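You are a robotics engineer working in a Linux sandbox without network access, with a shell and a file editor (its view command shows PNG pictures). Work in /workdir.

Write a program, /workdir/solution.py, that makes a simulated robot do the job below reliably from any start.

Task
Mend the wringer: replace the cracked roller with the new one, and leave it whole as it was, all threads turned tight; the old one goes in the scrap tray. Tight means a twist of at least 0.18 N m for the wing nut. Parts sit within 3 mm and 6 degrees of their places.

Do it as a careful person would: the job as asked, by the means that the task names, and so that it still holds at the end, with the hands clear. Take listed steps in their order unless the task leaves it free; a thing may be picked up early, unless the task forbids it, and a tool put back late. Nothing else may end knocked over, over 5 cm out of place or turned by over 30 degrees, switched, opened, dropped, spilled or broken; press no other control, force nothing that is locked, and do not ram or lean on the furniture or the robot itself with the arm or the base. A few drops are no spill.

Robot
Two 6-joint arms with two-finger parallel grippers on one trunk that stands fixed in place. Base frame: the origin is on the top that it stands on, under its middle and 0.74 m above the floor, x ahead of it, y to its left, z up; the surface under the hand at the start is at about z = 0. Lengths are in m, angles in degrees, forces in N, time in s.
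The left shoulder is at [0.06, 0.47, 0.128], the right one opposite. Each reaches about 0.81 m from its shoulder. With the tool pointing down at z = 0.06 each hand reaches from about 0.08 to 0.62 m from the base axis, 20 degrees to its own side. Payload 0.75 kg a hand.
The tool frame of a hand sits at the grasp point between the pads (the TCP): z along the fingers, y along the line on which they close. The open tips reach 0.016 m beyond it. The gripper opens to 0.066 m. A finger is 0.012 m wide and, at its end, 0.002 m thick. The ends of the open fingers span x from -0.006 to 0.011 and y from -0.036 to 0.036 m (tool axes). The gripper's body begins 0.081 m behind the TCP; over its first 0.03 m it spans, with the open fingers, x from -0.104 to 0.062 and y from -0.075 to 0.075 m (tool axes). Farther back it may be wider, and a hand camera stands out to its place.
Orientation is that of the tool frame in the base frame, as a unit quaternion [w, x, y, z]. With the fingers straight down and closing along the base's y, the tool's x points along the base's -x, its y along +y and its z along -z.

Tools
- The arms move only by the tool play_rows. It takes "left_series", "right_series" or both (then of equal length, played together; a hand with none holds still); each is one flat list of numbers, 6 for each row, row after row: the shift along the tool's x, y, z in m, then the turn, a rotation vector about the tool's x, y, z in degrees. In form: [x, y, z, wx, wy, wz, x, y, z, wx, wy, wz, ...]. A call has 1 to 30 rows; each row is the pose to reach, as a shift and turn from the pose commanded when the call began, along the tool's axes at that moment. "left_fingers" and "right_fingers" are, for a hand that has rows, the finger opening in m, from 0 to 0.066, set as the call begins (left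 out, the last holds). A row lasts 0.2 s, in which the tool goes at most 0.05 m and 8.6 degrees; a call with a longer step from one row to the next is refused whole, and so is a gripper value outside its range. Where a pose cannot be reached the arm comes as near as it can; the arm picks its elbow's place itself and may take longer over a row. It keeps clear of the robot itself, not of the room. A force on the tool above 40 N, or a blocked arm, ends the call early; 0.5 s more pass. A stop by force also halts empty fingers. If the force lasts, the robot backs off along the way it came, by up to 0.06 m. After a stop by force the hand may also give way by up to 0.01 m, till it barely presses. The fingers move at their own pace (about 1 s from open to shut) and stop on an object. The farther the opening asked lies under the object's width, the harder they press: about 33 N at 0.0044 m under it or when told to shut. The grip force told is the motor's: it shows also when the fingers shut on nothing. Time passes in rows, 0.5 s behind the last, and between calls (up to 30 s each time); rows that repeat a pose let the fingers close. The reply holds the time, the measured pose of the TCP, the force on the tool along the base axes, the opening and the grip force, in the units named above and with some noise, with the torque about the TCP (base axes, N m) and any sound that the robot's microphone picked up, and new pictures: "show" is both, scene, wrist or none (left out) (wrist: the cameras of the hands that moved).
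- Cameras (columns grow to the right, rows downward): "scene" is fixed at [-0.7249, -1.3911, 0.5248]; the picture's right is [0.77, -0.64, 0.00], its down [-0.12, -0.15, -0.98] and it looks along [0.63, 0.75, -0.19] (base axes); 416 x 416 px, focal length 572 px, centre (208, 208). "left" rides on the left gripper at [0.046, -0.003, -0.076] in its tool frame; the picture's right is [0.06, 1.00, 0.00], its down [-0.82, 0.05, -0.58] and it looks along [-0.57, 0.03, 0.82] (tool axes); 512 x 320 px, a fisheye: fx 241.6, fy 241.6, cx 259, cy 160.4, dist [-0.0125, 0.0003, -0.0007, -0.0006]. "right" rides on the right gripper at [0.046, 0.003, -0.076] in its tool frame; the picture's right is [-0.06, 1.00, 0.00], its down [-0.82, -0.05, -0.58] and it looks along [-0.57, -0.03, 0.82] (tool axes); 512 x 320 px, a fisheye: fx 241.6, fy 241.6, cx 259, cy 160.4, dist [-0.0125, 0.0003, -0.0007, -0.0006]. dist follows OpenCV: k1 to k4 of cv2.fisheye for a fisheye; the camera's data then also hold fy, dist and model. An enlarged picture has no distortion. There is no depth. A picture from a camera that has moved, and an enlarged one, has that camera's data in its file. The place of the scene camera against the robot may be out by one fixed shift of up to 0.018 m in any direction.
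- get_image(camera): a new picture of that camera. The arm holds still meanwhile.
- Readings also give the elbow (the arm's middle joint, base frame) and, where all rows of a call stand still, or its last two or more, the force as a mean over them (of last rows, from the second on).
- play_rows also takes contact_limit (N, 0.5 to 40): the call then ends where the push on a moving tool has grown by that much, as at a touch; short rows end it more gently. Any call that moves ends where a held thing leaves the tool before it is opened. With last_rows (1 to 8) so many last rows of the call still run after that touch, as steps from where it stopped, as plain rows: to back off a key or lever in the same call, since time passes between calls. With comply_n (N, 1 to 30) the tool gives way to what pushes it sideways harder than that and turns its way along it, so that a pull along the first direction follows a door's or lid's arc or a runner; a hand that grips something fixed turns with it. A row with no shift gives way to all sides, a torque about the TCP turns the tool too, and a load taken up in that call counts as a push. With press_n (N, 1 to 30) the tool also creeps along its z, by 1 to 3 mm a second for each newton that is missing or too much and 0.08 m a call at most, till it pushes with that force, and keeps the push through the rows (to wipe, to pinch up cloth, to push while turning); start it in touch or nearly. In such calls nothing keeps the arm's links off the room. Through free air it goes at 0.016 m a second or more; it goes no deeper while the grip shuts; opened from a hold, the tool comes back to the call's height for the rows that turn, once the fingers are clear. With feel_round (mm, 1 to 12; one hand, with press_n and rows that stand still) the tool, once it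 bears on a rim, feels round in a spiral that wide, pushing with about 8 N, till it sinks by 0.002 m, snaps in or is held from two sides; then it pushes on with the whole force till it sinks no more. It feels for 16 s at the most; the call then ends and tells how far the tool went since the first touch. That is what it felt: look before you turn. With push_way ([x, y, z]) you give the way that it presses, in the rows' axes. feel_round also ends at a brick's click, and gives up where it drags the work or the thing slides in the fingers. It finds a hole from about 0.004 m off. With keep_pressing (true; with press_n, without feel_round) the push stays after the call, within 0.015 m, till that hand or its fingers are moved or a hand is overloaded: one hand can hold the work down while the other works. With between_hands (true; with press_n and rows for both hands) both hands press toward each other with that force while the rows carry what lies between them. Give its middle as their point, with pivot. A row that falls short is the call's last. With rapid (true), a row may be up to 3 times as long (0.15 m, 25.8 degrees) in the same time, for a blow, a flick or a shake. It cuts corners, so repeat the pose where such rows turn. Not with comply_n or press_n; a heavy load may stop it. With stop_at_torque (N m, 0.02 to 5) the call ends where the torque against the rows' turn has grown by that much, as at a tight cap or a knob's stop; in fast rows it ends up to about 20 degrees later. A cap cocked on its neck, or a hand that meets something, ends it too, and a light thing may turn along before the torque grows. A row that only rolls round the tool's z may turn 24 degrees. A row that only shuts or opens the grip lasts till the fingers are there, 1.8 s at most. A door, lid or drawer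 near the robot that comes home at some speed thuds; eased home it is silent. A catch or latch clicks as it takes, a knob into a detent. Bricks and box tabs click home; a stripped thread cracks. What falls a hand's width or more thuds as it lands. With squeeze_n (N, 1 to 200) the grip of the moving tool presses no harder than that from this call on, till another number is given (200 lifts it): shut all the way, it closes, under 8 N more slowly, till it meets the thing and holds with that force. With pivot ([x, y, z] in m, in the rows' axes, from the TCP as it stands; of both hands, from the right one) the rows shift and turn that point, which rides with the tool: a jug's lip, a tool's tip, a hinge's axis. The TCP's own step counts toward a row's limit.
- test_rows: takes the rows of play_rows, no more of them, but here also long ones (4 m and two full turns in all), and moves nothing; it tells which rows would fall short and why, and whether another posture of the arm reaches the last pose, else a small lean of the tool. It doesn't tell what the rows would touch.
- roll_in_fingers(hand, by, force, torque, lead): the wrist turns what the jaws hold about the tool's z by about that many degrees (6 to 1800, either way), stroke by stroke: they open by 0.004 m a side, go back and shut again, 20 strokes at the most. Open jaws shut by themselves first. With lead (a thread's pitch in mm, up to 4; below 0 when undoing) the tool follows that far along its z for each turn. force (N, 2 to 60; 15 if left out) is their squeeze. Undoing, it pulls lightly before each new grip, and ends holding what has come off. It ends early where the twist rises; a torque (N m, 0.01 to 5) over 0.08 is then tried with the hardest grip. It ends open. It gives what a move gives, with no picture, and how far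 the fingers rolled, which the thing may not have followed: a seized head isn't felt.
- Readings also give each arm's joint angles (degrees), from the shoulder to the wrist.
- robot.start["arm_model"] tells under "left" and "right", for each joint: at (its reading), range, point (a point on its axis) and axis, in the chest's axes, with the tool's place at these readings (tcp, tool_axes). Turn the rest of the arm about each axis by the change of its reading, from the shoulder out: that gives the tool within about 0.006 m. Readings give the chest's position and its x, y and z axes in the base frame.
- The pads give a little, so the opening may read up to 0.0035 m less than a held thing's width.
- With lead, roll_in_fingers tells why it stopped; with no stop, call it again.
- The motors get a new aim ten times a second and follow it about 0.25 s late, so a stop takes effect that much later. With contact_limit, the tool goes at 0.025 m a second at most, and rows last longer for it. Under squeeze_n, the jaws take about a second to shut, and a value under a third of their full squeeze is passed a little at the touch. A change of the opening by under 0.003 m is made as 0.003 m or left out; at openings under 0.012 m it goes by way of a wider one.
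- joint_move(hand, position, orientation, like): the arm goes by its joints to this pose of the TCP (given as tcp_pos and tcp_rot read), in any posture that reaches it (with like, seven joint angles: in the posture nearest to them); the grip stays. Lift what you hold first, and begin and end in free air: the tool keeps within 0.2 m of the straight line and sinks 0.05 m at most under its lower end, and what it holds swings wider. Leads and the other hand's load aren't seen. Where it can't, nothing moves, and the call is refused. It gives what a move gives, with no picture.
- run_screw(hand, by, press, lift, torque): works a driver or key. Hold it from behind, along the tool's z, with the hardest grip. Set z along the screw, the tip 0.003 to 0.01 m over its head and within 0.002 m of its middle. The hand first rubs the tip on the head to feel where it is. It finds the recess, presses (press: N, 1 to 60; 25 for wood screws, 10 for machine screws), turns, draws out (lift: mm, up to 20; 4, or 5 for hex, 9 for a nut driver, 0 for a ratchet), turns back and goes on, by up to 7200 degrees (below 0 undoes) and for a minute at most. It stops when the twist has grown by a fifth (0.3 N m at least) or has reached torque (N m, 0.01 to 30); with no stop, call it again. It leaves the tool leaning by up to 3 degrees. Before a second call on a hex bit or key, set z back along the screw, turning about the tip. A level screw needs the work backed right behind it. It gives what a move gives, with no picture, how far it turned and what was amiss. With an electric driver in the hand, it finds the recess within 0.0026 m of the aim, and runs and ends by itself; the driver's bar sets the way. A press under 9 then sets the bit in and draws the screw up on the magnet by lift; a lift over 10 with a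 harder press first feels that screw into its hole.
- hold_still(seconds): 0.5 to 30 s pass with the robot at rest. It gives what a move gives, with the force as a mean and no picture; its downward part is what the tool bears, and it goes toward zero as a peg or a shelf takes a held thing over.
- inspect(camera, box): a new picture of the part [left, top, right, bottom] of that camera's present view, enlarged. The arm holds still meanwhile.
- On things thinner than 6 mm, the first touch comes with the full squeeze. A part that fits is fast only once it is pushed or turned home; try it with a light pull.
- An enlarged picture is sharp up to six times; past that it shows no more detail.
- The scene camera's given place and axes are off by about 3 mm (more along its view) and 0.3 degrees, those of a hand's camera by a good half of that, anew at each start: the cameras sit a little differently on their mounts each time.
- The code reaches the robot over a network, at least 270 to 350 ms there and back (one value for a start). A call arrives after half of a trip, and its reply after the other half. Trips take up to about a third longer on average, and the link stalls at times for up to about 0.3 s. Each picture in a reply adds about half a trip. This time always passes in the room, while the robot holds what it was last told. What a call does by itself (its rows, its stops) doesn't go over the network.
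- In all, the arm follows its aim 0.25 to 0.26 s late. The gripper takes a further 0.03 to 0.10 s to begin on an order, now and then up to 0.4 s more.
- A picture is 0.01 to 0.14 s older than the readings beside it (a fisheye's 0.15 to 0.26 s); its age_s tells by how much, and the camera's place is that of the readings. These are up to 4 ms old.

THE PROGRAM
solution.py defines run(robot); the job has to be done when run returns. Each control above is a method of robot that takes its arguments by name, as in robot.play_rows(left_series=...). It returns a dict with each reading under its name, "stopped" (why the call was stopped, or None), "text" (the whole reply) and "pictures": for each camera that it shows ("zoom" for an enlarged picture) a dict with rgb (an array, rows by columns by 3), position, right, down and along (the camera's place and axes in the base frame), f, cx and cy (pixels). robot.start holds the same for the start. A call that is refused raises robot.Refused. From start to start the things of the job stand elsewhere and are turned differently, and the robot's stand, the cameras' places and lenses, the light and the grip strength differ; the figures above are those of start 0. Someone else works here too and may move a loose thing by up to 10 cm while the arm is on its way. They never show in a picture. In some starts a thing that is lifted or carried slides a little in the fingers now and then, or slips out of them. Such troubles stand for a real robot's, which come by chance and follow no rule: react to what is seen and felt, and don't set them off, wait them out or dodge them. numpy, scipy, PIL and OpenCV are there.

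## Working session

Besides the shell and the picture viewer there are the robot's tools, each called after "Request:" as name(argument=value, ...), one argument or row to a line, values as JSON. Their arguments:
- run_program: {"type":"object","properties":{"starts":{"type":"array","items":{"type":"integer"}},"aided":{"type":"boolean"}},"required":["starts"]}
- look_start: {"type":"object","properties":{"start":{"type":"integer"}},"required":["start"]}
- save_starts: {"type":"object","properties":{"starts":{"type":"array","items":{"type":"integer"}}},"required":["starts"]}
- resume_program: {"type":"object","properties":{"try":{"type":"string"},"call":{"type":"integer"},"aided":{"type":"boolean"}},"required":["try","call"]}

Start 0 reads:
clock: 0.0
left_tcp_pos: [0.2694, 0.1071, 0.3428]
left_tcp_rot: [-0.005, 0.003, 1.0, 0.01]
left_contact_force: [-1.1, 1.0, 0.1]
left_wrist_torque: [0.02, 0.0, -0.02]
left_grip_width: 0.066
left_grasp_force: 0.0
left_joint angles: [60.0, 22.3, 0.0, 35.5, 0.0, 123.4, 59.6]
left_elbow: [0.1449, 0.3239, 0.3831]
right_tcp_pos: [0.2562, -0.1345, 0.3438]
right_tcp_rot: [-0.005, -0.003, 1.0, -0.008]
right_contact_force: [0.4, -0.8, 0.2]
right_wrist_torque: [0.01, 0.03, -0.04]
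right_grip_width: 0.066
right_grasp_force: 0.2
right_joint angles: [59.7, 12.9, 0.0, 50.0, 0.1, 118.1, 59.3]
right_elbow: [0.123, -0.3621, 0.4071]
chest position: [-0.0, 0.0, 0.128]
chest axes: [[1.0, -0.0002, 0.0], [0.0002, 1.0, 0.0], [0.0, 0.0, 1.0]]
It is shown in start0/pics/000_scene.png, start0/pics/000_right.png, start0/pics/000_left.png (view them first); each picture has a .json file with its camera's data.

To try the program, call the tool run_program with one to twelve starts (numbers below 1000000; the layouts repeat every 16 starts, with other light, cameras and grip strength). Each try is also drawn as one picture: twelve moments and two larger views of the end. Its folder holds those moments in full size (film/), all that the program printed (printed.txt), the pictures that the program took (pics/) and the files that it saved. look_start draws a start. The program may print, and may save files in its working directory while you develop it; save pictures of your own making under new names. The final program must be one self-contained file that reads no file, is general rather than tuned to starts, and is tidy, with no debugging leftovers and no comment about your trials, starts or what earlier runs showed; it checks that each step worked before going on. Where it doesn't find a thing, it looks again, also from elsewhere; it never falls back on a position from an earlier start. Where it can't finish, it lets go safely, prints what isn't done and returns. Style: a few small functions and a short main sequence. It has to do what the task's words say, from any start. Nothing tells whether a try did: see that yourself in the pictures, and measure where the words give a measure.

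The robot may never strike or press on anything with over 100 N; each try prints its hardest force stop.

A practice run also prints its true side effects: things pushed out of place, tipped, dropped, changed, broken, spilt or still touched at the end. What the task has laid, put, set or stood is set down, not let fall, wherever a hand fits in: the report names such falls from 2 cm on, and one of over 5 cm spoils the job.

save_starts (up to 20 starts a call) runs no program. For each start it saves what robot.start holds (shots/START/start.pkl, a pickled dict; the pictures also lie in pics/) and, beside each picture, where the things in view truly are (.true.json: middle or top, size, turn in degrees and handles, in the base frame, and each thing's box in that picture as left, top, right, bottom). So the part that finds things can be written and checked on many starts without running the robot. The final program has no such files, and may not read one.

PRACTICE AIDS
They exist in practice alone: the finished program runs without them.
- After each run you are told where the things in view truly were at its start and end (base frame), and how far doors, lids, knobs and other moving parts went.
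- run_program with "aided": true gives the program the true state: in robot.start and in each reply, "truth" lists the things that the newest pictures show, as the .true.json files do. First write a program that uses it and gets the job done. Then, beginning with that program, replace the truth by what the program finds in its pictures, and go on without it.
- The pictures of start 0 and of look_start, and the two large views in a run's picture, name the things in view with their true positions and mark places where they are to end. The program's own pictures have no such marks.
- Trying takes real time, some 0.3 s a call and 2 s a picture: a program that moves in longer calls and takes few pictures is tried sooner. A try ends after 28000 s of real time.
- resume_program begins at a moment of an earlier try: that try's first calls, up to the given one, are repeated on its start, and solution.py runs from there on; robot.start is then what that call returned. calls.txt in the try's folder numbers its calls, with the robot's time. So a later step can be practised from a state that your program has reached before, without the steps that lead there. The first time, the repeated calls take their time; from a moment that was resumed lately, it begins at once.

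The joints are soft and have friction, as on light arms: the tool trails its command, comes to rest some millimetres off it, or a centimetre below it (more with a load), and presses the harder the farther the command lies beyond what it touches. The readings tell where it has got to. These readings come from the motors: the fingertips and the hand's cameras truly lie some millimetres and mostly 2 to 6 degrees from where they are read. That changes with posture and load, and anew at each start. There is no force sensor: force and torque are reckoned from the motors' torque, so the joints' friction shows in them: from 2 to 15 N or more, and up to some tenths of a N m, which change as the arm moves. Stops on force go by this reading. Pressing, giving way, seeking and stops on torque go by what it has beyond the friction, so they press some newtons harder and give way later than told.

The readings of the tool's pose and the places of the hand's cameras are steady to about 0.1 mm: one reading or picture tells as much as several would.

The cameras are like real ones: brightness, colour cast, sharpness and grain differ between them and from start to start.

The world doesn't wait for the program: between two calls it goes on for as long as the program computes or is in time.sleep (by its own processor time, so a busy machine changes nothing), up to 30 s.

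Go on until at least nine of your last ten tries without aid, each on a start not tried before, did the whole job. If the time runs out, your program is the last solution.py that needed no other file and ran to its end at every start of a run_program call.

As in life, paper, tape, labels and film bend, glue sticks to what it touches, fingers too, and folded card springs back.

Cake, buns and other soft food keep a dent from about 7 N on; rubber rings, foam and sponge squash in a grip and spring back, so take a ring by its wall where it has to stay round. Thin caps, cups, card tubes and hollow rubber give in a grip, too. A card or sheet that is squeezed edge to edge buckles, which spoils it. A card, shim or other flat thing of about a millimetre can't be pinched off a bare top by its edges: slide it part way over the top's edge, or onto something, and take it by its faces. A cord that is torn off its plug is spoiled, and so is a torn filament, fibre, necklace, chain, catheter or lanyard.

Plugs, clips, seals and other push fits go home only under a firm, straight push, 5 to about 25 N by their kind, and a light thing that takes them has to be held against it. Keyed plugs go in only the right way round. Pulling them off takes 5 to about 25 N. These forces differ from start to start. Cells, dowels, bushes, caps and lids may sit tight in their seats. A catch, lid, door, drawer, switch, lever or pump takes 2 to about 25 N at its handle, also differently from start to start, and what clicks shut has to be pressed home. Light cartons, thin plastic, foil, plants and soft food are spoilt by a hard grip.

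```bash
cd /workdir; ls -laR . | head -50; cat start0/pics/*.json; nproc; free -g; python3 -c "import cv2, scipy, numpy; print(cv2.__version__, scipy.__version__, numpy.__version__)"
```

```text
.:
total 16
drwxr-xr-x  4 agent agent 4096 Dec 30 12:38 .
drwxr-xr-x 22 root  root  4096 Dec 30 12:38 ..
drwxr-xr-x  2 agent agent 4096 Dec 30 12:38 pics
drwxr-xr-x  3 agent agent 4096 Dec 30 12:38 start0

./pics:
total 8
drwxr-xr-x 2 agent agent 4096 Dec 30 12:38 .
drwxr-xr-x 4 agent agent 4096 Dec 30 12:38 ..

./start0:
total 12
drwxr-xr-x 3 agent agent 4096 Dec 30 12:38 .
drwxr-xr-x 4 agent agent 4096 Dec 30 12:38 ..
drwxr-xr-x 2 agent agent 4096 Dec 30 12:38 pics

./start0/pics:
total 748
drwxr-xr-x 2 agent agent   4096 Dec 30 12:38 .
drwxr-xr-x 3 agent agent   4096 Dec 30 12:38 ..
-rw-r--r-- 1 agent agent    276 Jan  1  1970 000_left.json
-rw-r--r-- 1 agent agent 226645 Jan  1  1970 000_left.png
-rw-r--r-- 1 agent agent    276 Jan  1  1970 000_right.json
-rw-r--r-- 1 agent agent 241514 Jan  1  1970 000_right.png
-rw-r--r-- 1 agent agent    200 Jan  1  1970 000_scene.json
-rw-r--r-- 1 agent agent 270589 Jan  1  1970 000_scene.png
{"position": [0.2241, 0.1028, 0.4189], "right": [-0.0543, 0.9984, 0.0199], "down": [0.8236, 0.0334, 0.5661], "along": [0.5645, 0.0471, -0.8241], "f": 241.6, "cx": 259.0, "cy": 160.4, "fy": 241.6, "dist": [-0.0125, 0.0003, -0.0007, -0.0006], "model": "fisheye", "age_s": 0.184}{"position": [0.2109, -0.1308, 0.4202], "right": [0.0542, 0.9984, -0.0149], "down": [0.8234, -0.0363, 0.5664], "along": [0.565, -0.043, -0.824], "f": 241.6, "cx": 259.0, "cy": 160.4, "fy": 241.6, "dist": [-0.0125, 0.0003, -0.0007, -0.0006], "model": "fisheye", "age_s": 0.165}{"position": [-0.7249, -1.3911, 0.5248], "right": [0.7687, -0.6396, 0.0], "down": [-0.1238, -0.1488, -0.9811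], "along": [0.6275, 0.7542, -0.1936], "f": 571.5, "cx": 208.0, "cy": 208.0, "age_s": 0.032}2
               total        used        free      shared  buff/cache   available
Mem:               3           0           3           0           0           3
Swap:              0           0           0
4.12.0 1.16.1 2.3.5
```

View /workdir/start0/pics/000_scene.png

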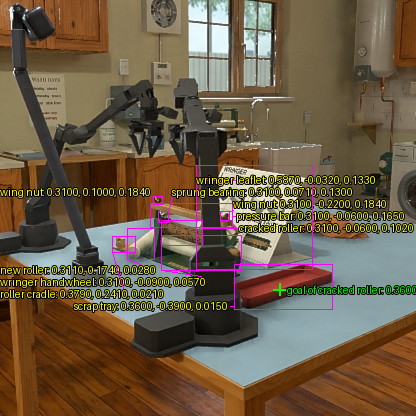

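View /workdir/start0/pics/000_right.png

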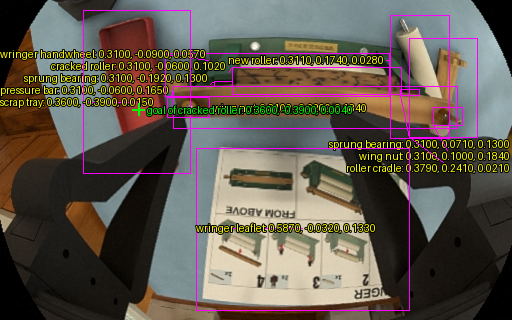

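View /workdir/start0/pics/000_left.png

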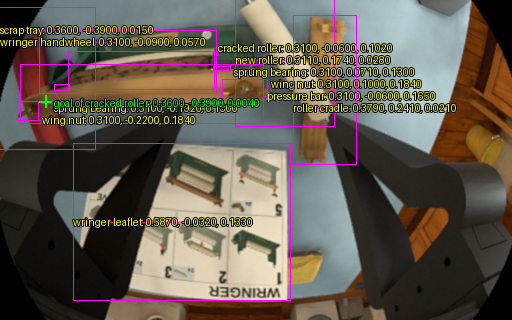

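Request:
save_starts(
  starts=[0,1,2,3,4,5,6,7,8,9,10,11,12,13,14,15],
)

```text
shots/0: start.pkl, pics/000_scene.true.json, pics/000_right.true.json, pics/000_left.true.json
shots/1: start.pkl, pics/000_scene.true.json, pics/000_right.true.json, pics/000_left.true.json
shots/2: start.pkl, pics/000_scene.true.json, pics/000_right.true.json, pics/000_left.true.json
shots/3: start.pkl, pics/000_scene.true.json, pics/000_right.true.json, pics/000_left.true.json
shots/4: start.pkl, pics/000_scene.true.json, pics/000_right.true.json, pics/000_left.true.json
shots/5: start.pkl, pics/000_scene.true.json, pics/000_right.true.json, pics/000_left.true.json
shots/6: start.pkl, pics/000_scene.true.json, pics/000_right.true.json, pics/000_left.true.json
shots/7: start.pkl, pics/000_scene.true.json, pics/000_right.true.json, pics/000_left.true.json
shots/8: start.pkl, pics/000_scene.true.json, pics/000_right.true.json, pics/000_left.true.json
shots/9: start.pkl, pics/000_scene.true.json, pics/000_right.true.json, pics/000_left.true.json
shots/10: start.pkl, pics/000_scene.true.json, pics/000_right.true.json, pics/000_left.true.json
shots/11: start.pkl, pics/000_scene.true.json, pics/000_right.true.json, pics/000_left.true.json
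shots/12: start.pkl, pics/000_scene.true.json, pics/000_right.true.json, pics/000_left.true.json
shots/13: start.pkl, pics/000_scene.true.json, pics/000_right.true.json, pics/000_left.true.json
shots/14: start.pkl, pics/000_scene.true.json, pics/000_right.true.json, pics/000_left.true.json
shots/15: start.pkl, pics/000_scene.true.json, pics/000_right.true.json, pics/000_left.true.json
```

```bash
cd /workdir; ls -R shots/0; cat shots/0/pics/*.true.json; python3 -c "
import pickle
s=pickle.load(open('shots/0/start.pkl','rb'))
for k,v in s.items():
    if k=='pictures':
        for c,p in v.items(): print(c,{a:(b if a!='rgb' else b.shape) for a,b in p.items()})
    else: print(k,':',v)
"
```

```text
shots/0:
pics
start.pkl

shots/0/pics:
000_left.json
000_left.png
000_left.true.json
000_right.json
000_right.png
000_right.true.json
000_scene.json
000_scene.png
000_scene.true.json
{"time_s": 0.0, "things": [{"name": "new roller", "centre": [0.311, 0.174, 0.028], "size": [0.279, 0.046, 0.046], "yaw": 35.0, "tilt": 63, "foot_top_z": [-0.009, 0.065], "box": [235, -10, 334, 126]}, {"name": "pressure bar", "centre": [0.31, -0.06, 0.165], "size": [0.36, 0.034, 0.016], "yaw": -90.0, "tilt": 0, "foot_top_z": [0.157, 0.173], "box": [20, 64, 263, 123]}, {"name": "sprung bearing", "centre": [0.31, 0.071, 0.13], "size": [0.02, 0.024, 0.052], "yaw": -90.0, "tilt": 0, "foot_top_z": [0.104, 0.156], "box": [213, 66, 230, 70]}, {"name": "sprung bearing", "centre": [0.31, -0.192, 0.13], "size": [0.02, 0.024, 0.052], "yaw": -90.0, "tilt": 0, "foot_top_z": [0.104, 0.156], "box": [54, 84, 69, 90]}, {"name": "wing nut", "centre": [0.31, 0.1, 0.184], "size": [0.046, 0.018, 0.022], "yaw": -90.0, "tilt": 0, "foot_top_z": [0.173, 0.195], "box": [222, 79, 267, 99]}, {"name": "wing nut", "centre": [0.31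, -0.22, 0.184], "size": [0.046, 0.018, 0.022], "yaw": -90.0, "tilt": 0, "foot_top_z": [0.173, 0.195], "box": [17, 101, 38, 120]}, {"name": "cracked roller", "centre": [0.31, -0.06, 0.102], "size": [0.279, 0.046, 0.046], "yaw": -90.0, "tilt": 0, "foot_top_z": [0.08, 0.125], "box": [68, 51, 214, 89]}, {"name": "scrap", "top": [0.36, -0.39, 0.004], "size": [0.104, 0.324], "yaw": -90.0}, {"name": "wringer handwheel", "centre": [0.31, -0.09, 0.057], "handles": [[0.31, -0.269, 0.089]], "moves": "turns", "axis": [0.0, -1.0, 0.0], "pivot": [0.31, -0.06, 0.056], "now": 0.0, "shut_open": [0.0, 360.0], "box": [39, 30, 216, 93]}, {"name": "roller cradle", "centre": [0.379, 0.241, 0.021], "size": [0.29, 0.06, 0.042], "yaw": 1.0, "tilt": 0, "foot_top_z": [0.0, 0.042], "box": [293, 15, 356, 164]}, {"name": "wringer leaflet", "centre": [0.587, -0.032, 0.133], "size": [0.42, 0.193, 0.265], "yaw": -95.0, "tilt": 0, "foot_top_z": [0.0, 0.265], "box": [73, 143, 290, 300]}, {"name": "scrap tray", "centre": [0.36, -0.39, 0.015], "size": [0.11, 0.33, 0.03], "yaw": -90.0, "tilt": 0, "foot_top_z": [0.0, 0.03], "box": [-6, 7, 95, 149]}]}{"time_s": 0.0, "things": [{"name": "new roller", "centre": [0.311, 0.174, 0.028], "size": [0.279, 0.046, 0.046], "yaw": 35.0, "tilt": 63, "foot_top_z": [-0.009, 0.065], "box": [390, 15, 449, 138]}, {"name": "pressure bar", "centre": [0.31, -0.06, 0.165], "size": [0.36, 0.034, 0.016], "yaw": -90.0, "tilt": 0, "foot_top_z": [0.157, 0.173], "box": [173, 86, 457, 128]}, {"name": "sprung bearing", "centre": [0.31, 0.071, 0.13], "size": [0.02, 0.024, 0.052], "yaw": -90.0, "tilt": 0, "foot_top_z": [0.104, 0.156], "box": [400, 89, 419, 95]}, {"name": "sprung bearing", "centre": [0.31, -0.192, 0.13], "size": [0.02, 0.024, 0.052], "yaw": -90.0, "tilt": 0, "foot_top_z": [0.104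, 0.156], "box": [214, 81, 232, 86]}, {"name": "wing nut", "centre": [0.31, 0.1, 0.184], "size": [0.046, 0.018, 0.022], "yaw": -90.0, "tilt": 0, "foot_top_z": [0.173, 0.195], "box": [433, 107, 462, 125]}, {"name": "wing nut", "centre": [0.31, -0.22, 0.184], "size": [0.046, 0.018, 0.022], "yaw": -90.0, "tilt": 0, "foot_top_z": [0.173, 0.195], "box": [167, 97, 209, 117]}, {"name": "cracked roller", "centre": [0.31, -0.06, 0.102], "size": [0.279, 0.046, 0.046], "yaw": -90.0, "tilt": 0, "foot_top_z": [0.08, 0.125], "box": [232, 67, 401, 94]}, {"name": "scrap", "top": [0.36, -0.39, 0.004], "size": [0.104, 0.324], "yaw": -90.0}, {"name": "wringer handwheel", "centre": [0.31, -0.09, 0.057], "handles": [[0.31, -0.269, 0.089]], "moves": "turns", "axis": [0.0, -1.0, 0.0], "pivot": [0.31, -0.06, 0.056], "now": 0.0, "shut_open": [0.0, 360.0], "box": [165, 53, 389, 96]}, {"name": "roller cradle", "centre": [0.379, 0.241, 0.021], "size": [0.29, 0.06, 0.042], "yaw": 1.0, "tilt": 0, "foot_top_z": [0.0, 0.042], "box": [409, 38, 477, 137]}, {"name": "wringer leaflet", "centre": [0.587, -0.032, 0.133], "size": [0.42, 0.193, 0.265], "yaw": -95.0, "tilt": 0, "foot_top_z": [0.0, 0.265], "box": [196, 148, 409, 310]}, {"name": "scrap tray", "centre": [0.36, -0.39, 0.015], "size": [0.11, 0.33, 0.03], "yaw": -90.0, "tilt": 0, "foot_top_z": [0.0, 0.03], "box": [83, 10, 190, 173]}]}{"time_s": 0.0, "things": [{"name": "new roller", "centre": [0.311, 0.174, 0.028], "size": [0.279, 0.046, 0.046], "yaw": 35.0, "tilt": 63, "foot_top_z": [-0.009, 0.065], "box": [127, 228, 154, 259]}, {"name": "pressure bar", "centre": [0.31, -0.06, 0.165], "size": [0.36, 0.034, 0.016], "yaw": -90.0, "tilt": 0, "foot_top_z": [0.157, 0.173], "box": [150, 203, 232, 227]}, {"name": "sprung bearing", "centre": [0.31, 0.071, 0.13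], "size": [0.02, 0.024, 0.052], "yaw": -90.0, "tilt": 0, "foot_top_z": [0.104, 0.156], "box": [158, 211, 168, 222]}, {"name": "sprung bearing", "centre": [0.31, -0.192, 0.13], "size": [0.02, 0.024, 0.052], "yaw": -90.0, "tilt": 0, "foot_top_z": [0.104, 0.156]}, {"name": "wing nut", "centre": [0.31, 0.1, 0.184], "size": [0.046, 0.018, 0.022], "yaw": -90.0, "tilt": 0, "foot_top_z": [0.173, 0.195], "box": [153, 196, 162, 204]}, {"name": "wing nut", "centre": [0.31, -0.22, 0.184], "size": [0.046, 0.018, 0.022], "yaw": -90.0, "tilt": 0, "foot_top_z": [0.173, 0.195], "box": [220, 211, 229, 220]}, {"name": "cracked roller", "centre": [0.31, -0.06, 0.102], "size": [0.279, 0.046, 0.046], "yaw": -90.0, "tilt": 0, "foot_top_z": [0.08, 0.125], "box": [161, 220, 202, 245]}, {"name": "scrap", "top": [0.36, -0.39, 0.004], "size": [0.104, 0.324], "yaw": -90.0}, {"name": "wringer handwheel", "centre": [0.31, -0.09, 0.057], "handles": [[0.31, -0.269, 0.089]], "moves": "turns", "axis": [0.0, -1.0, 0.0], "pivot": [0.31, -0.06, 0.056], "now": 0.0, "shut_open": [0.0, 360.0], "box": [161, 235, 241, 270]}, {"name": "roller cradle", "centre": [0.379, 0.241, 0.021], "size": [0.29, 0.06, 0.042], "yaw": 1.0, "tilt": 0, "foot_top_z": [0.0, 0.042], "box": [112, 236, 135, 252]}, {"name": "wringer leaflet", "centre": [0.587, -0.032, 0.133], "size": [0.42, 0.193, 0.265], "yaw": -95.0, "tilt": 0, "foot_top_z": [0.0, 0.265], "box": [196, 165, 312, 269]}, {"name": "scrap tray", "centre": [0.36, -0.39, 0.015], "size": [0.11, 0.33, 0.03], "yaw": -90.0, "tilt": 0, "foot_top_z": [0.0, 0.03], "box": [234, 264, 332, 309]}]}stopped : None
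text : clock: 0.0
left_tcp_pos: [0.2694, 0.1071, 0.3428]
left_tcp_rot: [-0.005, 0.003, 1.0, 0.01]
left_contact_force: [-1.1, 1.0, 0.1]
left_wrist_torque: [0.02, 0.0, -0.02]
left_grip_width: 0.066
left_grasp_force: 0.0
left_joint angles: [60.0, 22.3, 0.0, 35.5, 0.0, 123.4, 59.6]
left_elbow: [0.1449, 0.3239, 0.3831]
right_tcp_pos: [0.2562, -0.1345, 0.3438]
right_tcp_rot: [-0.005, -0.003, 1.0, -0.008]
right_contact_force: [0.4, -0.8, 0.2]
right_wrist_torque: [0.01, 0.03, -0.04]
right_grip_width: 0.066
right_grasp_force: 0.2
right_joint angles: [59.7, 12.9, 0.0, 50.0, 0.1, 118.1, 59.3]
right_elbow: [0.123, -0.3621, 0.4071]
chest position: [-0.0, 0.0, 0.128]
chest axes: [[1.0, -0.0002, 0.0], [0.0002, 1.0, 0.0], [0.0, 0.0, 1.0]]
clock : 0.0
left_tcp_pos : [0.2694, 0.1071, 0.3428]
left_tcp_rot : [-0.005, 0.003, 1.0, 0.01]
left_contact_force : [-1.1, 1.0, 0.1]
left_wrist_torque : [0.02, 0.0, -0.02]
left_grip_width : 0.066
left_grasp_force : 0.0
left_joint angles : [60.0, 22.3, 0.0, 35.5, 0.0, 123.4, 59.6]
left_elbow : [0.1449, 0.3239, 0.3831]
right_tcp_pos : [0.2562, -0.1345, 0.3438]
right_tcp_rot : [-0.005, -0.003, 1.0, -0.008]
right_contact_force : [0.4, -0.8, 0.2]
right_wrist_torque : [0.01, 0.03, -0.04]
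right_grip_width : 0.066
right_grasp_force : 0.2
right_joint angles : [59.7, 12.9, 0.0, 50.0, 0.1, 118.1, 59.3]
right_elbow : [0.123, -0.3621, 0.4071]
chest position : [-0.0, 0.0, 0.128]
chest axes : [[1.0, -0.0002, 0.0], [0.0002, 1.0, 0.0], [0.0, 0.0, 1.0]]
scene {'position': array([-0.7249, -1.3911,  0.5248]), 'right': array([ 0.7687, -0.6396,  0.    ]), 'down': array([-0.1238, -0.1488, -0.9811]), 'along': array([ 0.6275,  0.7542, -0.1936]), 'f': 571.5, 'cx': 208.0, 'cy': 208.0, 'age_s': 0.032, 'rgb': (416, 416, 3)}
right {'position': array([ 0.2109, -0.1308,  0.4202]), 'right': array([ 0.0542,  0.9984, -0.0149]), 'down': array([ 0.8234, -0.0363,  0.5664]), 'along': array([ 0.565, -0.043, -0.824]), 'f': 241.6, 'cx': 259.0, 'cy': 160.4, 'fy': 241.6, 'dist': array([-0.0125,  0.0003, -0.0007, -0.0006]), 'model': 'fisheye', 'age_s': 0.165, 'rgb': (320, 512, 3)}
left {'position': array([0.2241, 0.1028, 0.4189]), 'right': array([-0.0543,  0.9984,  0.0199]), 'down': array([0.8236, 0.0334, 0.5661]), 'along': array([ 0.5645,  0.0471, -0.8241]), 'f': 241.6, 'cx': 259.0, 'cy': 160.4, 'fy': 241.6, 'dist': array([-0.0125,  0.0003, -0.0007, -0.0006]), 'model': 'fisheye', 'age_s': 0.184, 'rgb': (320, 512, 3)}
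arm_model : {'left': {'at': [60.01, 22.32, 0.01, 35.54, 0.0, 123.36, 59.64], 'range': [[-175.0, 175.0], [-104.0, 70.0], [0.0, 0.0], [2.0, 178.0], [-175.0, 175.0], [-105.0, 126.0], [-175.0, 175.0]], 'point': [[0.06, 0.47, -0.048], [0.06, 0.47, 0.0], [0.06, 0.47, 0.0], [0.1445, 0.3236, 0.2549], [0.2291, 0.1769, 0.3613], [0.2715, 0.1036, 0.4145], [0.2704, 0.1055, 0.3098]], 'axis': [[0.0, 0.0, -1.0], [0.8661, 0.4999, 0.0], [0.0, 0.0, 0.0], [0.8661, 0.4999, 0.0], [-0.4233, 0.7334, -0.5319], [0.8661, 0.4999, 0.0], [0.0107, -0.0184, 0.9998]], 'slides': [False, False, False, False, False, False, False], 'tcp': [0.2694, 0.1073, 0.2148], 'tool_axes': [[-0.9999, 0.0057, 0.01], [0.0058, 0.9998, 0.0184], [-0.0099, 0.0184, -0.9998]]}, 'right': {'at': [59.66, 12.93, 0.0, 50.03, 0.09, 118.11, 59.34], 'range': [[-175.0, 175.0], [-104.0, 70.0], [0.0, 0.0], [2.0, 178.0], [-175.0, 175.0], [-105.0, 126.0], [-175.0, 175.0]], 'point': [[0.06, -0.47, -0.048], [0.06, -0.47, 0.0], [0.06, -0.47, 0.0], [0.1232, -0.362, 0.2791], [0.2132, -0.2082, 0.37], [0.2582, -0.1314, 0.4155], [0.2571, -0.133, 0.3108]], 'axis': [[0.0, 0.0, 1.0], [-0.863, 0.5052, 0.0], [0.0, 0.0, 0.0], [-0.863, 0.5052, 0.0], [0.45, 0.7687, 0.4546], [-0.8634, 0.5046, 0.0014], [-0.0106, -0.0154, -0.9998]], 'slides': [False, False, False, False, False, False, False], 'tcp': [0.2562, -0.1344, 0.2158], 'tool_axes': [[-0.9999, -0.0053, 0.0099], [-0.0055, 0.9999, -0.0153], [-0.0098, -0.0154, -0.9998]]}}
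```

```bash
cd /workdir; mkdir -p dev; cat > dev/truth.py <<'E'
import json,glob
def truth(s):
    out={}
    for c in ('scene','right','left'):
        for t in json.load(open(f'/workdir/shots/{s}/pics/000_{c}.true.json'))['things']:
            k=(t['name'],tuple(t.get('centre',t.get('top'))))
            out[k]=t
    return list(out.values())
if __name__=='__main__':
    import pickle
    for s in range(16):
        st=pickle.load(open(f'/workdir/shots/{s}/start.pkl','rb'))
        print('--',s,st['left_tcp_pos'],st['right_tcp_pos'],st['chest position'],st['pictures']['scene']['position'], st['arm_model']['left']['point'][0])
        for t in sorted(truth(s),key=lambda t:t['name']):
            if t['name'] in('scrap',): continue
            print('   ',t['name'],t.get('centre'),t.get('size'),t.get('yaw'),t.get('tilt'),t.get('foot_top_z'),t.get('handles',''))
E
python3 dev/truth.py; python3 - <<'E'
import pickle,numpy as np,cv2
for c in ('scene','left','right'):
    ims=[pickle.load(open(f'/workdir/shots/{s}/start.pkl','rb'))['pictures'][c]['rgb'] for s in range(16)]
    m=np.vstack([np.hstack(ims[i*4:i*4+4]) for i in range(4)])
    cv2.imwrite(f'/workdir/dev/m_{c}.png',m[...,::-1])
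E
```

```text
-- 0 [0.2694, 0.1071, 0.3428] [0.2562, -0.1345, 0.3438] [-0.0, 0.0, 0.128] [-0.7249 -1.3911  0.5248] [0.06, 0.47, -0.048]
    cracked roller [0.31, -0.06, 0.102] [0.279, 0.046, 0.046] -90.0 0 [0.08, 0.125] 
    new roller [0.311, 0.174, 0.028] [0.279, 0.046, 0.046] 35.0 63 [-0.009, 0.065] 
    pressure bar [0.31, -0.06, 0.165] [0.36, 0.034, 0.016] -90.0 0 [0.157, 0.173] 
    roller cradle [0.379, 0.241, 0.021] [0.29, 0.06, 0.042] 1.0 0 [0.0, 0.042] 
    scrap tray [0.36, -0.39, 0.015] [0.11, 0.33, 0.03] -90.0 0 [0.0, 0.03] 
    sprung bearing [0.31, 0.071, 0.13] [0.02, 0.024, 0.052] -90.0 0 [0.104, 0.156] 
    sprung bearing [0.31, -0.192, 0.13] [0.02, 0.024, 0.052] -90.0 0 [0.104, 0.156] 
    wing nut [0.31, 0.1, 0.184] [0.046, 0.018, 0.022] -90.0 0 [0.173, 0.195] 
    wing nut [0.31, -0.22, 0.184] [0.046, 0.018, 0.022] -90.0 0 [0.173, 0.195] 
    wringer handwheel [0.31, -0.09, 0.057] None None None None [[0.31, -0.269, 0.089]]
    wringer leaflet [0.587, -0.032, 0.133] [0.42, 0.193, 0.265] -95.0 0 [0.0, 0.265] 
-- 1 [0.3007, 0.4695, 0.3378] [0.2585, -0.129, 0.3433] [-0.0002, 0.0, 0.128] [-0.3768  0.9473  1.0087] [0.06, 0.47, -0.048]
    cracked roller [0.31, -0.06, 0.102] [0.279, 0.046, 0.046] -90.0 0 [0.08, 0.125] 
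    new roller [0.244, 0.158, 0.023] [0.279, 0.046, 0.046] -180.0 0 [0.0, 0.046] 
    pressure bar [0.31, -0.06, 0.165] [0.36, 0.034, 0.016] -90.0 0 [0.157, 0.173] 
    roller cradle [0.35, 0.24, 0.021] [0.29, 0.06, 0.042] 0.0 0 [0.0, 0.042] 
    scrap tray [0.36, -0.39, 0.015] [0.11, 0.33, 0.03] -90.0 0 [0.0, 0.03] 
    sprung bearing [0.31, 0.071, 0.13] [0.02, 0.024, 0.052] -90.0 0 [0.104, 0.156] 
    sprung bearing [0.31, -0.192, 0.13] [0.02, 0.024, 0.052] -90.0 0 [0.104, 0.156] 
    wing nut [0.31, 0.1, 0.184] [0.046, 0.018, 0.022] -90.0 0 [0.173, 0.195] 
    wing nut [0.31, -0.22, 0.184] [0.046, 0.018, 0.022] -90.0 0 [0.173, 0.195] 
    wringer handwheel [0.31, -0.09, 0.057] None None None None [[0.31, -0.269, 0.089]]
    wringer leaflet [0.573, -0.055, 0.133] [0.42, 0.193, 0.265] -93.0 0 [0.0, 0.265] 
-- 2 [0.3003, 0.4695, 0.3404] [0.2686, -0.2317, 0.3445] [0.0001, -0.0001, 0.128] [-0.2448  0.4389  1.023 ] [0.06, 0.47, -0.048]
    cracked roller [0.31, -0.11, 0.102] [0.279, 0.046, 0.046] -90.0 0 [0.08, 0.125] 
    new roller [0.285, 0.117, 0.028] [0.279, 0.046, 0.046] -135.0 126 [-0.01, 0.065] 
    pressure bar [0.31, -0.11, 0.165] [0.36, 0.034, 0.016] -90.0 0 [0.157, 0.173] 
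    roller cradle [0.317, 0.201, 0.021] [0.29, 0.06, 0.042] 6.0 0 [0.0, 0.042] 
    scrap tray [0.36, -0.44, 0.015] [0.11, 0.33, 0.03] -90.0 0 [0.0, 0.03] 
    sprung bearing [0.31, 0.022, 0.13] [0.02, 0.024, 0.052] -90.0 0 [0.104, 0.156] 
    sprung bearing [0.31, -0.242, 0.13] [0.02, 0.024, 0.052] -90.0 0 [0.104, 0.156] 
    wing nut [0.31, 0.05, 0.184] [0.046, 0.018, 0.022] -90.0 0 [0.173, 0.195] 
    wing nut [0.31, -0.27, 0.184] [0.046, 0.018, 0.022] -90.0 0 [0.173, 0.195] 
    wringer handwheel [0.31, -0.14, 0.057] None None None None [[0.31, -0.319, 0.089]]
    wringer leaflet [0.535, -0.097, 0.133] [0.42, 0.193, 0.265] -84.0 0 [0.0, 0.265] 
-- 3 [0.3006, 0.4702, 0.3373] [0.303, -0.1825, 0.3436] [0.0, -0.0, 0.1281] [-0.3669  0.5564  1.3468] [0.06, 0.47, -0.048]
    cracked roller [0.31, -0.11, 0.102] [0.279, 0.046, 0.046] -90.0 0 [0.08, 0.125] 
    new roller [0.259, 0.102, 0.023] [0.279, 0.046, 0.046] -157.0 130 [-0.009, 0.055] 
    pressure bar [0.31, -0.11, 0.165] [0.36, 0.034, 0.016] -90.0 0 [0.157, 0.173] 
    roller cradle [0.291, 0.218, 0.021] [0.29, 0.06, 0.042] 21.0 0 [0.0, 0.042] 
    scrap tray [0.36, -0.44, 0.015] [0.11, 0.33, 0.03] -90.0 0 [0.0, 0.03] 
    sprung bearing [0.31, 0.021, 0.13] [0.02, 0.024, 0.052] -90.0 0 [0.104, 0.156] 
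    sprung bearing [0.31, -0.242, 0.13] [0.02, 0.024, 0.052] -90.0 0 [0.104, 0.156] 
    wing nut [0.31, 0.05, 0.184] [0.046, 0.018, 0.022] -90.0 0 [0.173, 0.195] 
    wing nut [0.31, -0.27, 0.184] [0.046, 0.018, 0.022] -90.0 0 [0.173, 0.195] 
    wringer handwheel [0.31, -0.14, 0.057] None None None None [[0.31, -0.319, 0.089]]
    wringer leaflet [0.583, -0.108, 0.133] [0.42, 0.193, 0.265] -88.0 0 [0.0, 0.265] 
-- 4 [0.2687, 0.1073, 0.3433] [0.3006, -0.4693, 0.3383] [-0.0001, 0.0001, 0.1278] [-0.1104 -0.2189  1.1162] [0.06, 0.47, -0.048]
    cracked roller [0.26, -0.01, 0.102] [0.279, 0.046, 0.046] -90.0 0 [0.08, 0.125] 
    new roller [0.14, 0.133, 0.023] [0.279, 0.046, 0.046] 45.0 180 [0.0, 0.046] 
    pressure bar [0.26, -0.01, 0.165] [0.36, 0.034, 0.016] -90.0 0 [0.157, 0.173] 
    roller cradle [0.195, 0.255, 0.021] [0.29, 0.06, 0.042] 15.0 0 [0.0, 0.042] 
    scrap tray [0.31, -0.34, 0.015] [0.11, 0.33, 0.03] -90.0 0 [0.0, 0.03] 
    sprung bearing [0.26, 0.122, 0.13] [0.02, 0.024, 0.052] -90.0 0 [0.104, 0.156] 
    sprung bearing [0.26, -0.142, 0.13] [0.02, 0.024, 0.052] -90.0 0 [0.104, 0.156] 
    wing nut [0.26, 0.15, 0.184] [0.046, 0.018, 0.022] -90.0 0 [0.173, 0.195] 
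    wing nut [0.26, -0.17, 0.184] [0.046, 0.018, 0.022] -90.0 0 [0.173, 0.195] 
    wringer handwheel [0.26, -0.04, 0.057] None None None None [[0.26, -0.219, 0.089]]
    wringer leaflet [0.508, 0.092, 0.133] [0.42, 0.193, 0.265] -79.0 0 [0.0, 0.265] 
-- 5 [0.2726, 0.0981, 0.3422] [0.3003, -0.1871, 0.3438] [-0.0002, -0.0, 0.128] [-0.0552 -0.025   1.107 ] [0.06, 0.47, -0.048]
    cracked roller [0.31, -0.06, 0.102] [0.279, 0.046, 0.046] -90.0 0 [0.08, 0.125] 
    new roller [0.396, 0.15, 0.028] [0.279, 0.046, 0.046] -86.0 60 [-0.01, 0.066] 
    pressure bar [0.31, -0.06, 0.165] [0.36, 0.034, 0.016] -90.0 0 [0.157, 0.173] 
    roller cradle [0.35, 0.24, 0.021] [0.29, 0.06, 0.042] 0.0 0 [0.0, 0.042] 
    scrap tray [0.36, -0.39, 0.015] [0.11, 0.33, 0.03] -90.0 0 [0.0, 0.03] 
    sprung bearing [0.31, 0.071, 0.13] [0.02, 0.024, 0.052] -90.0 0 [0.104, 0.156] 
    sprung bearing [0.31, -0.192, 0.13] [0.02, 0.024, 0.052] -90.0 0 [0.104, 0.156] 
    wing nut [0.31, 0.1, 0.184] [0.046, 0.018, 0.022] -90.0 0 [0.173, 0.195] 
    wing nut [0.31, -0.22, 0.184] [0.046, 0.018, 0.022] -90.0 0 [0.173, 0.195] 
    wringer handwheel [0.31, -0.09, 0.057] None None None None [[0.31, -0.269, 0.089]]
    wringer leaflet [0.53, -0.088, 0.133] [0.42, 0.193, 0.265] -85.0 0 [0.0, 0.265] 
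-- 6 [0.3006, 0.4704, 0.3383] [0.3046, -0.1798, 0.3435] [0.0002, 0.0, 0.128] [-0.1119  0.0539  1.1947] [0.06, 0.47, -0.048]
    cracked roller [0.31, -0.06, 0.102] [0.279, 0.046, 0.046] -90.0 0 [0.08, 0.125] 
    new roller [0.228, 0.06, 0.023] [0.279, 0.046, 0.046] 83.0 0 [0.0, 0.046] 
    pressure bar [0.31, -0.06, 0.165] [0.36, 0.034, 0.016] -90.0 0 [0.157, 0.173] 
    roller cradle [0.35, 0.24, 0.021] [0.29, 0.06, 0.042] 0.0 0 [0.0, 0.042] 
    scrap tray [0.36, -0.39, 0.015] [0.11, 0.33, 0.03] -90.0 0 [0.0, 0.03] 
    wing nut [0.31, 0.1, 0.184] [0.046, 0.018, 0.022] -90.0 0 [0.173, 0.195] 
    wing nut [0.31, -0.22, 0.184] [0.046, 0.018, 0.022] -90.0 0 [0.173, 0.195] 
    wringer handwheel [0.31, -0.09, 0.057] None None None None [[0.31, -0.269, 0.089]]
    wringer leaflet [0.586, -0.103, 0.133] [0.42, 0.193, 0.265] -95.0 0 [0.0, 0.265] 
-- 7 [0.2688, 0.1083, 0.3434] [0.3065, -0.1778, 0.3434] [0.0, -0.0002, 0.1279] [ 0.0091 -0.1117  1.1711] [0.06, 0.47, -0.048]
    cracked roller [0.31, -0.06, 0.102] [0.279, 0.046, 0.046] -90.0 0 [0.08, 0.125] 
    new roller [0.154, 0.143, 0.023] [0.279, 0.046, 0.046] 25.0 0 [0.0, 0.046] 
    pressure bar [0.31, -0.06, 0.165] [0.36, 0.034, 0.016] -90.0 0 [0.157, 0.173] 
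    roller cradle [0.295, 0.236, 0.021] [0.29, 0.06, 0.042] -14.0 0 [0.0, 0.042] 
    scrap tray [0.36, -0.39, 0.015] [0.11, 0.33, 0.03] -90.0 0 [0.0, 0.03] 
    sprung bearing [0.31, 0.071, 0.13] [0.02, 0.024, 0.052] -90.0 0 [0.104, 0.156] 
    sprung bearing [0.31, -0.192, 0.13] [0.02, 0.024, 0.052] -90.0 0 [0.104, 0.156] 
    wing nut [0.31, 0.1, 0.184] [0.046, 0.018, 0.022] -90.0 0 [0.173, 0.195] 
    wing nut [0.31, -0.22, 0.184] [0.046, 0.018, 0.022] -90.0 0 [0.173, 0.195] 
    wringer handwheel [0.31, -0.09, 0.057] None None None None [[0.31, -0.269, 0.089]]
    wringer leaflet [0.59, -0.028, 0.133] [0.42, 0.193, 0.265] -95.0 0 [0.0, 0.265] 
-- 8 [0.2681, 0.1105, 0.3435] [0.2999, -0.188, 0.3439] [-0.0, -0.0, 0.1279] [-0.4353 -0.6819  0.5068] [0.06, 0.47, -0.048]
    cracked roller [0.31, -0.06, 0.102] [0.279, 0.046, 0.046] -90.0 0 [0.08, 0.125] 
    new roller [0.224, 0.183, 0.031] [0.279, 0.046, 0.046] -129.0 5 [-0.003, 0.064] 
    pressure bar [0.31, -0.06, 0.165] [0.36, 0.034, 0.016] -90.0 0 [0.157, 0.173] 
    roller cradle [0.263, 0.212, 0.021] [0.29, 0.06, 0.042] -5.0 0 [0.0, 0.042] 
    scrap tray [0.36, -0.39, 0.015] [0.11, 0.33, 0.03] -90.0 0 [0.0, 0.03] 
    sprung bearing [0.31, 0.071, 0.13] [0.02, 0.024, 0.052] -90.0 0 [0.104, 0.156] 
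    sprung bearing [0.31, -0.192, 0.13] [0.02, 0.024, 0.052] -90.0 0 [0.104, 0.156] 
    wing nut [0.31, 0.1, 0.184] [0.046, 0.018, 0.022] -90.0 0 [0.173, 0.195] 
    wing nut [0.31, -0.22, 0.184] [0.046, 0.018, 0.022] -90.0 0 [0.173, 0.195] 
    wringer handwheel [0.31, -0.09, 0.057] None None None None [[0.31, -0.269, 0.089]]
    wringer leaflet [0.576, -0.046, 0.133] [0.42, 0.193, 0.265] -96.0 0 [0.0, 0.265] 
-- 9 [0.3005, 0.4692, 0.3386] [0.283, -0.213, 0.3442] [0.0002, -0.0, 0.1279] [-0.1343 -0.0767  1.1812] [0.06, 0.47, -0.048]
    cracked roller [0.31, -0.06, 0.102] [0.279, 0.046, 0.046] -90.0 0 [0.08, 0.125] 
    new roller [0.232, 0.054, 0.023] [0.279, 0.046, 0.046] 86.0 0 [0.0, 0.046] 
    pressure bar [0.31, -0.06, 0.165] [0.36, 0.034, 0.016] -90.0 0 [0.157, 0.173] 
    roller cradle [0.35, 0.24, 0.021] [0.29, 0.06, 0.042] 0.0 0 [0.0, 0.042] 
    scrap tray [0.36, -0.39, 0.015] [0.11, 0.33, 0.03] -90.0 0 [0.0, 0.03] 
    sprung bearing [0.31, 0.071, 0.13] [0.02, 0.024, 0.052] -90.0 0 [0.104, 0.156] 
    wing nut [0.31, 0.1, 0.184] [0.046, 0.018, 0.022] -90.0 0 [0.173, 0.195] 
    wing nut [0.31, -0.22, 0.184] [0.046, 0.018, 0.022] -90.0 0 [0.173, 0.195] 
    wringer handwheel [0.31, -0.09, 0.057] None None None None [[0.31, -0.269, 0.089]]
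    wringer leaflet [0.509, -0.089, 0.133] [0.42, 0.193, 0.265] -92.0 0 [0.0, 0.265] 
-- 10 [0.2628, 0.1219, 0.3432] [0.2566, -0.1334, 0.3433] [-0.0001, -0.0001, 0.128] [-0.1638  1.126   1.4122] [0.06, 0.47, -0.048]
    cracked roller [0.31, -0.06, 0.102] [0.279, 0.046, 0.046] -90.0 0 [0.08, 0.125] 
    new roller [0.289, 0.228, 0.029] [0.279, 0.046, 0.046] 122.0 4 [-0.002, 0.061] 
    pressure bar [0.31, -0.06, 0.165] [0.36, 0.034, 0.016] -90.0 0 [0.157, 0.173] 
    roller cradle [0.321, 0.277, 0.021] [0.29, 0.06, 0.042] -2.0 0 [0.0, 0.042] 
    scrap tray [0.36, -0.39, 0.015] [0.11, 0.33, 0.03] -90.0 0 [0.0, 0.03] 
    sprung bearing [0.31, 0.071, 0.13] [0.02, 0.024, 0.052] -90.0 0 [0.104, 0.156] 
    sprung bearing [0.31, -0.192, 0.13] [0.02, 0.024, 0.052] -90.0 0 [0.104, 0.156] 
    wing nut [0.31, 0.1, 0.184] [0.046, 0.018, 0.022] -90.0 0 [0.173, 0.195] 
    wing nut [0.31, -0.22, 0.184] [0.046, 0.018, 0.022] -90.0 0 [0.173, 0.195] 
    wringer handwheel [0.31, -0.09, 0.057] None None None None [[0.31, -0.269, 0.089]]
    wringer leaflet [0.565, -0.039, 0.133] [0.42, 0.193, 0.265] -98.0 0 [0.0, 0.265] 
-- 11 [0.3004, 0.4711, 0.3388] [0.2846, -0.21, 0.3445] [0.0001, 0.0001, 0.1279] [-0.3705  0.6377  0.7623] [0.06, 0.47, -0.048]
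    cracked roller [0.31, -0.11, 0.102] [0.279, 0.046, 0.046] -90.0 0 [0.08, 0.125] 
    new roller [0.226, 0.201, 0.031] [0.279, 0.046, 0.046] -33.0 0 [0.008, 0.054] 
    pressure bar [0.31, -0.11, 0.165] [0.36, 0.034, 0.016] -90.0 0 [0.157, 0.173] 
    roller cradle [0.28, 0.219, 0.021] [0.29, 0.06, 0.042] 11.0 0 [0.0, 0.042] 
    scrap tray [0.36, -0.44, 0.015] [0.11, 0.33, 0.03] -90.0 0 [0.0, 0.03] 
    sprung bearing [0.31, 0.021, 0.13] [0.02, 0.024, 0.052] -90.0 0 [0.104, 0.156] 
    sprung bearing [0.31, -0.242, 0.13] [0.02, 0.024, 0.052] -90.0 0 [0.104, 0.156] 
    wing nut [0.31, 0.05, 0.184] [0.046, 0.018, 0.022] -90.0 0 [0.173, 0.195] 
    wing nut [0.31, -0.27, 0.184] [0.046, 0.018, 0.022] -90.0 0 [0.173, 0.195] 
    wringer handwheel [0.31, -0.14, 0.057] None None None None [[0.31, -0.319, 0.089]]
    wringer leaflet [0.492, -0.12, 0.133] [0.42, 0.193, 0.265] -91.0 0 [0.0, 0.265] 
-- 12 [0.3008, 0.4709, 0.3378] [0.3034, -0.1814, 0.3436] [0.0, -0.0001, 0.1279] [-0.2888  0.6805  0.8066] [0.06, 0.47, -0.048]
    cracked roller [0.31, -0.06, 0.102] [0.279, 0.046, 0.046] -90.0 0 [0.08, 0.125] 
    new roller [0.204, 0.224, 0.031] [0.279, 0.046, 0.046] -15.0 0 [0.008, 0.054] 
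    pressure bar [0.31, -0.06, 0.165] [0.36, 0.034, 0.016] -90.0 0 [0.157, 0.173] 
    roller cradle [0.259, 0.221, 0.021] [0.29, 0.06, 0.042] 10.0 0 [0.0, 0.042] 
    scrap tray [0.36, -0.39, 0.015] [0.11, 0.33, 0.03] -90.0 0 [0.0, 0.03] 
    sprung bearing [0.31, 0.071, 0.13] [0.02, 0.024, 0.052] -90.0 0 [0.104, 0.156] 
    sprung bearing [0.31, -0.192, 0.13] [0.02, 0.024, 0.052] -90.0 0 [0.104, 0.156] 
    wing nut [0.31, 0.1, 0.184] [0.046, 0.018, 0.022] -90.0 0 [0.173, 0.195] 
    wing nut [0.31, -0.22, 0.184] [0.046, 0.018, 0.022] -90.0 0 [0.173, 0.195] 
    wringer handwheel [0.31, -0.09, 0.057] None None None None [[0.31, -0.269, 0.089]]
    wringer leaflet [0.512, -0.072, 0.133] [0.42, 0.193, 0.265] -83.0 0 [0.0, 0.265] 
-- 13 [0.3005, 0.4694, 0.3401] [0.2656, -0.1146, 0.3428] [0.0, 0.0, 0.1281] [-0.1297  0.5809  0.9782] [0.06, 0.47, -0.048]
    cracked roller [0.31, -0.06, 0.102] [0.279, 0.046, 0.046] -90.0 0 [0.08, 0.125] 
    new roller [0.268, 0.16, 0.023] [0.279, 0.046, 0.046] 4.0 111 [-0.006, 0.053] 
    pressure bar [0.31, -0.06, 0.165] [0.36, 0.034, 0.016] -90.0 0 [0.157, 0.173] 
    roller cradle [0.336, 0.234, 0.021] [0.29, 0.06, 0.042] -7.0 0 [0.0, 0.042] 
    scrap tray [0.36, -0.39, 0.015] [0.11, 0.33, 0.03] -90.0 0 [0.0, 0.03] 
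    sprung bearing [0.31, 0.071, 0.13] [0.02, 0.024, 0.052] -90.0 0 [0.104, 0.156] 
    sprung bearing [0.31, -0.192, 0.13] [0.02, 0.024, 0.052] -90.0 0 [0.104, 0.156] 
    wing nut [0.31, 0.1, 0.184] [0.046, 0.018, 0.022] -90.0 0 [0.173, 0.195] 
    wing nut [0.31, -0.22, 0.184] [0.046, 0.018, 0.022] -90.0 0 [0.173, 0.195] 
    wringer handwheel [0.31, -0.09, 0.057] None None None None [[0.31, -0.269, 0.089]]
    wringer leaflet [0.528, -0.101, 0.133] [0.42, 0.193, 0.265] -95.0 0 [0.0, 0.265] 
-- 14 [0.268, 0.1113, 0.3428] [0.3004, -0.47, 0.3243] [-0.0, 0.0002, 0.1282] [-0.0969 -0.1454  1.0867] [0.06, 0.47, -0.048]
    cracked roller [0.31, -0.01, 0.102] [0.279, 0.046, 0.046] -90.0 0 [0.08, 0.125] 
    new roller [0.2, 0.159, 0.027] [0.279, 0.046, 0.046] -141.0 4 [-0.002, 0.056] 
    pressure bar [0.31, -0.01, 0.165] [0.36, 0.034, 0.016] -90.0 0 [0.157, 0.173] 
    roller cradle [0.249, 0.254, 0.021] [0.29, 0.06, 0.042] 5.0 0 [0.0, 0.042] 
    scrap tray [0.36, -0.34, 0.015] [0.11, 0.33, 0.03] -90.0 0 [0.0, 0.03] 
    sprung bearing [0.31, 0.122, 0.13] [0.02, 0.024, 0.052] -90.0 0 [0.104, 0.156] 
    sprung bearing [0.31, -0.142, 0.13] [0.02, 0.024, 0.052] -90.0 0 [0.104, 0.156] 
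    wing nut [0.31, 0.15, 0.184] [0.046, 0.018, 0.022] -90.0 0 [0.173, 0.195] 
    wing nut [0.31, -0.17, 0.184] [0.046, 0.018, 0.022] -90.0 0 [0.173, 0.195] 
    wringer handwheel [0.31, -0.04, 0.057] None None None None [[0.31, -0.219, 0.089]]
    wringer leaflet [0.565, -0.018, 0.133] [0.42, 0.193, 0.265] -103.0 0 [0.0, 0.265] 
-- 15 [0.3137, 0.3318, 0.3446] [0.3002, -0.4697, 0.3244] [-0.0001, -0.0001, 0.128] [-0.2364  0.1404  1.4411] [0.06, 0.47, -0.048]
    cracked roller [0.26, 0.09, 0.102] [0.279, 0.046, 0.046] -90.0 0 [0.08, 0.125] 
    new roller [0.137, 0.283, 0.031] [0.279, 0.046, 0.046] 33.0 0 [0.008, 0.054] 
    pressure bar [0.26, 0.09, 0.165] [0.36, 0.034, 0.016] -90.0 0 [0.157, 0.173] 
    roller cradle [0.199, 0.312, 0.021] [0.29, 0.06, 0.042] 2.0 0 [0.0, 0.042] 
    scrap tray [0.31, -0.24, 0.015] [0.11, 0.33, 0.03] -90.0 0 [0.0, 0.03] 
    sprung bearing [0.26, -0.042, 0.13] [0.02, 0.024, 0.052] -90.0 0 [0.104, 0.156] 
    wing nut [0.26, 0.25, 0.184] [0.046, 0.018, 0.022] -90.0 0 [0.173, 0.195] 
    wing nut [0.26, -0.07, 0.184] [0.046, 0.018, 0.022] -90.0 0 [0.173, 0.195] 
    wringer handwheel [0.26, 0.06, 0.057] None None None None [[0.26, -0.119, 0.089]]
    wringer leaflet [0.482, 0.083, 0.133] [0.42, 0.193, 0.265] -91.0 0 [0.0, 0.265] 
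```

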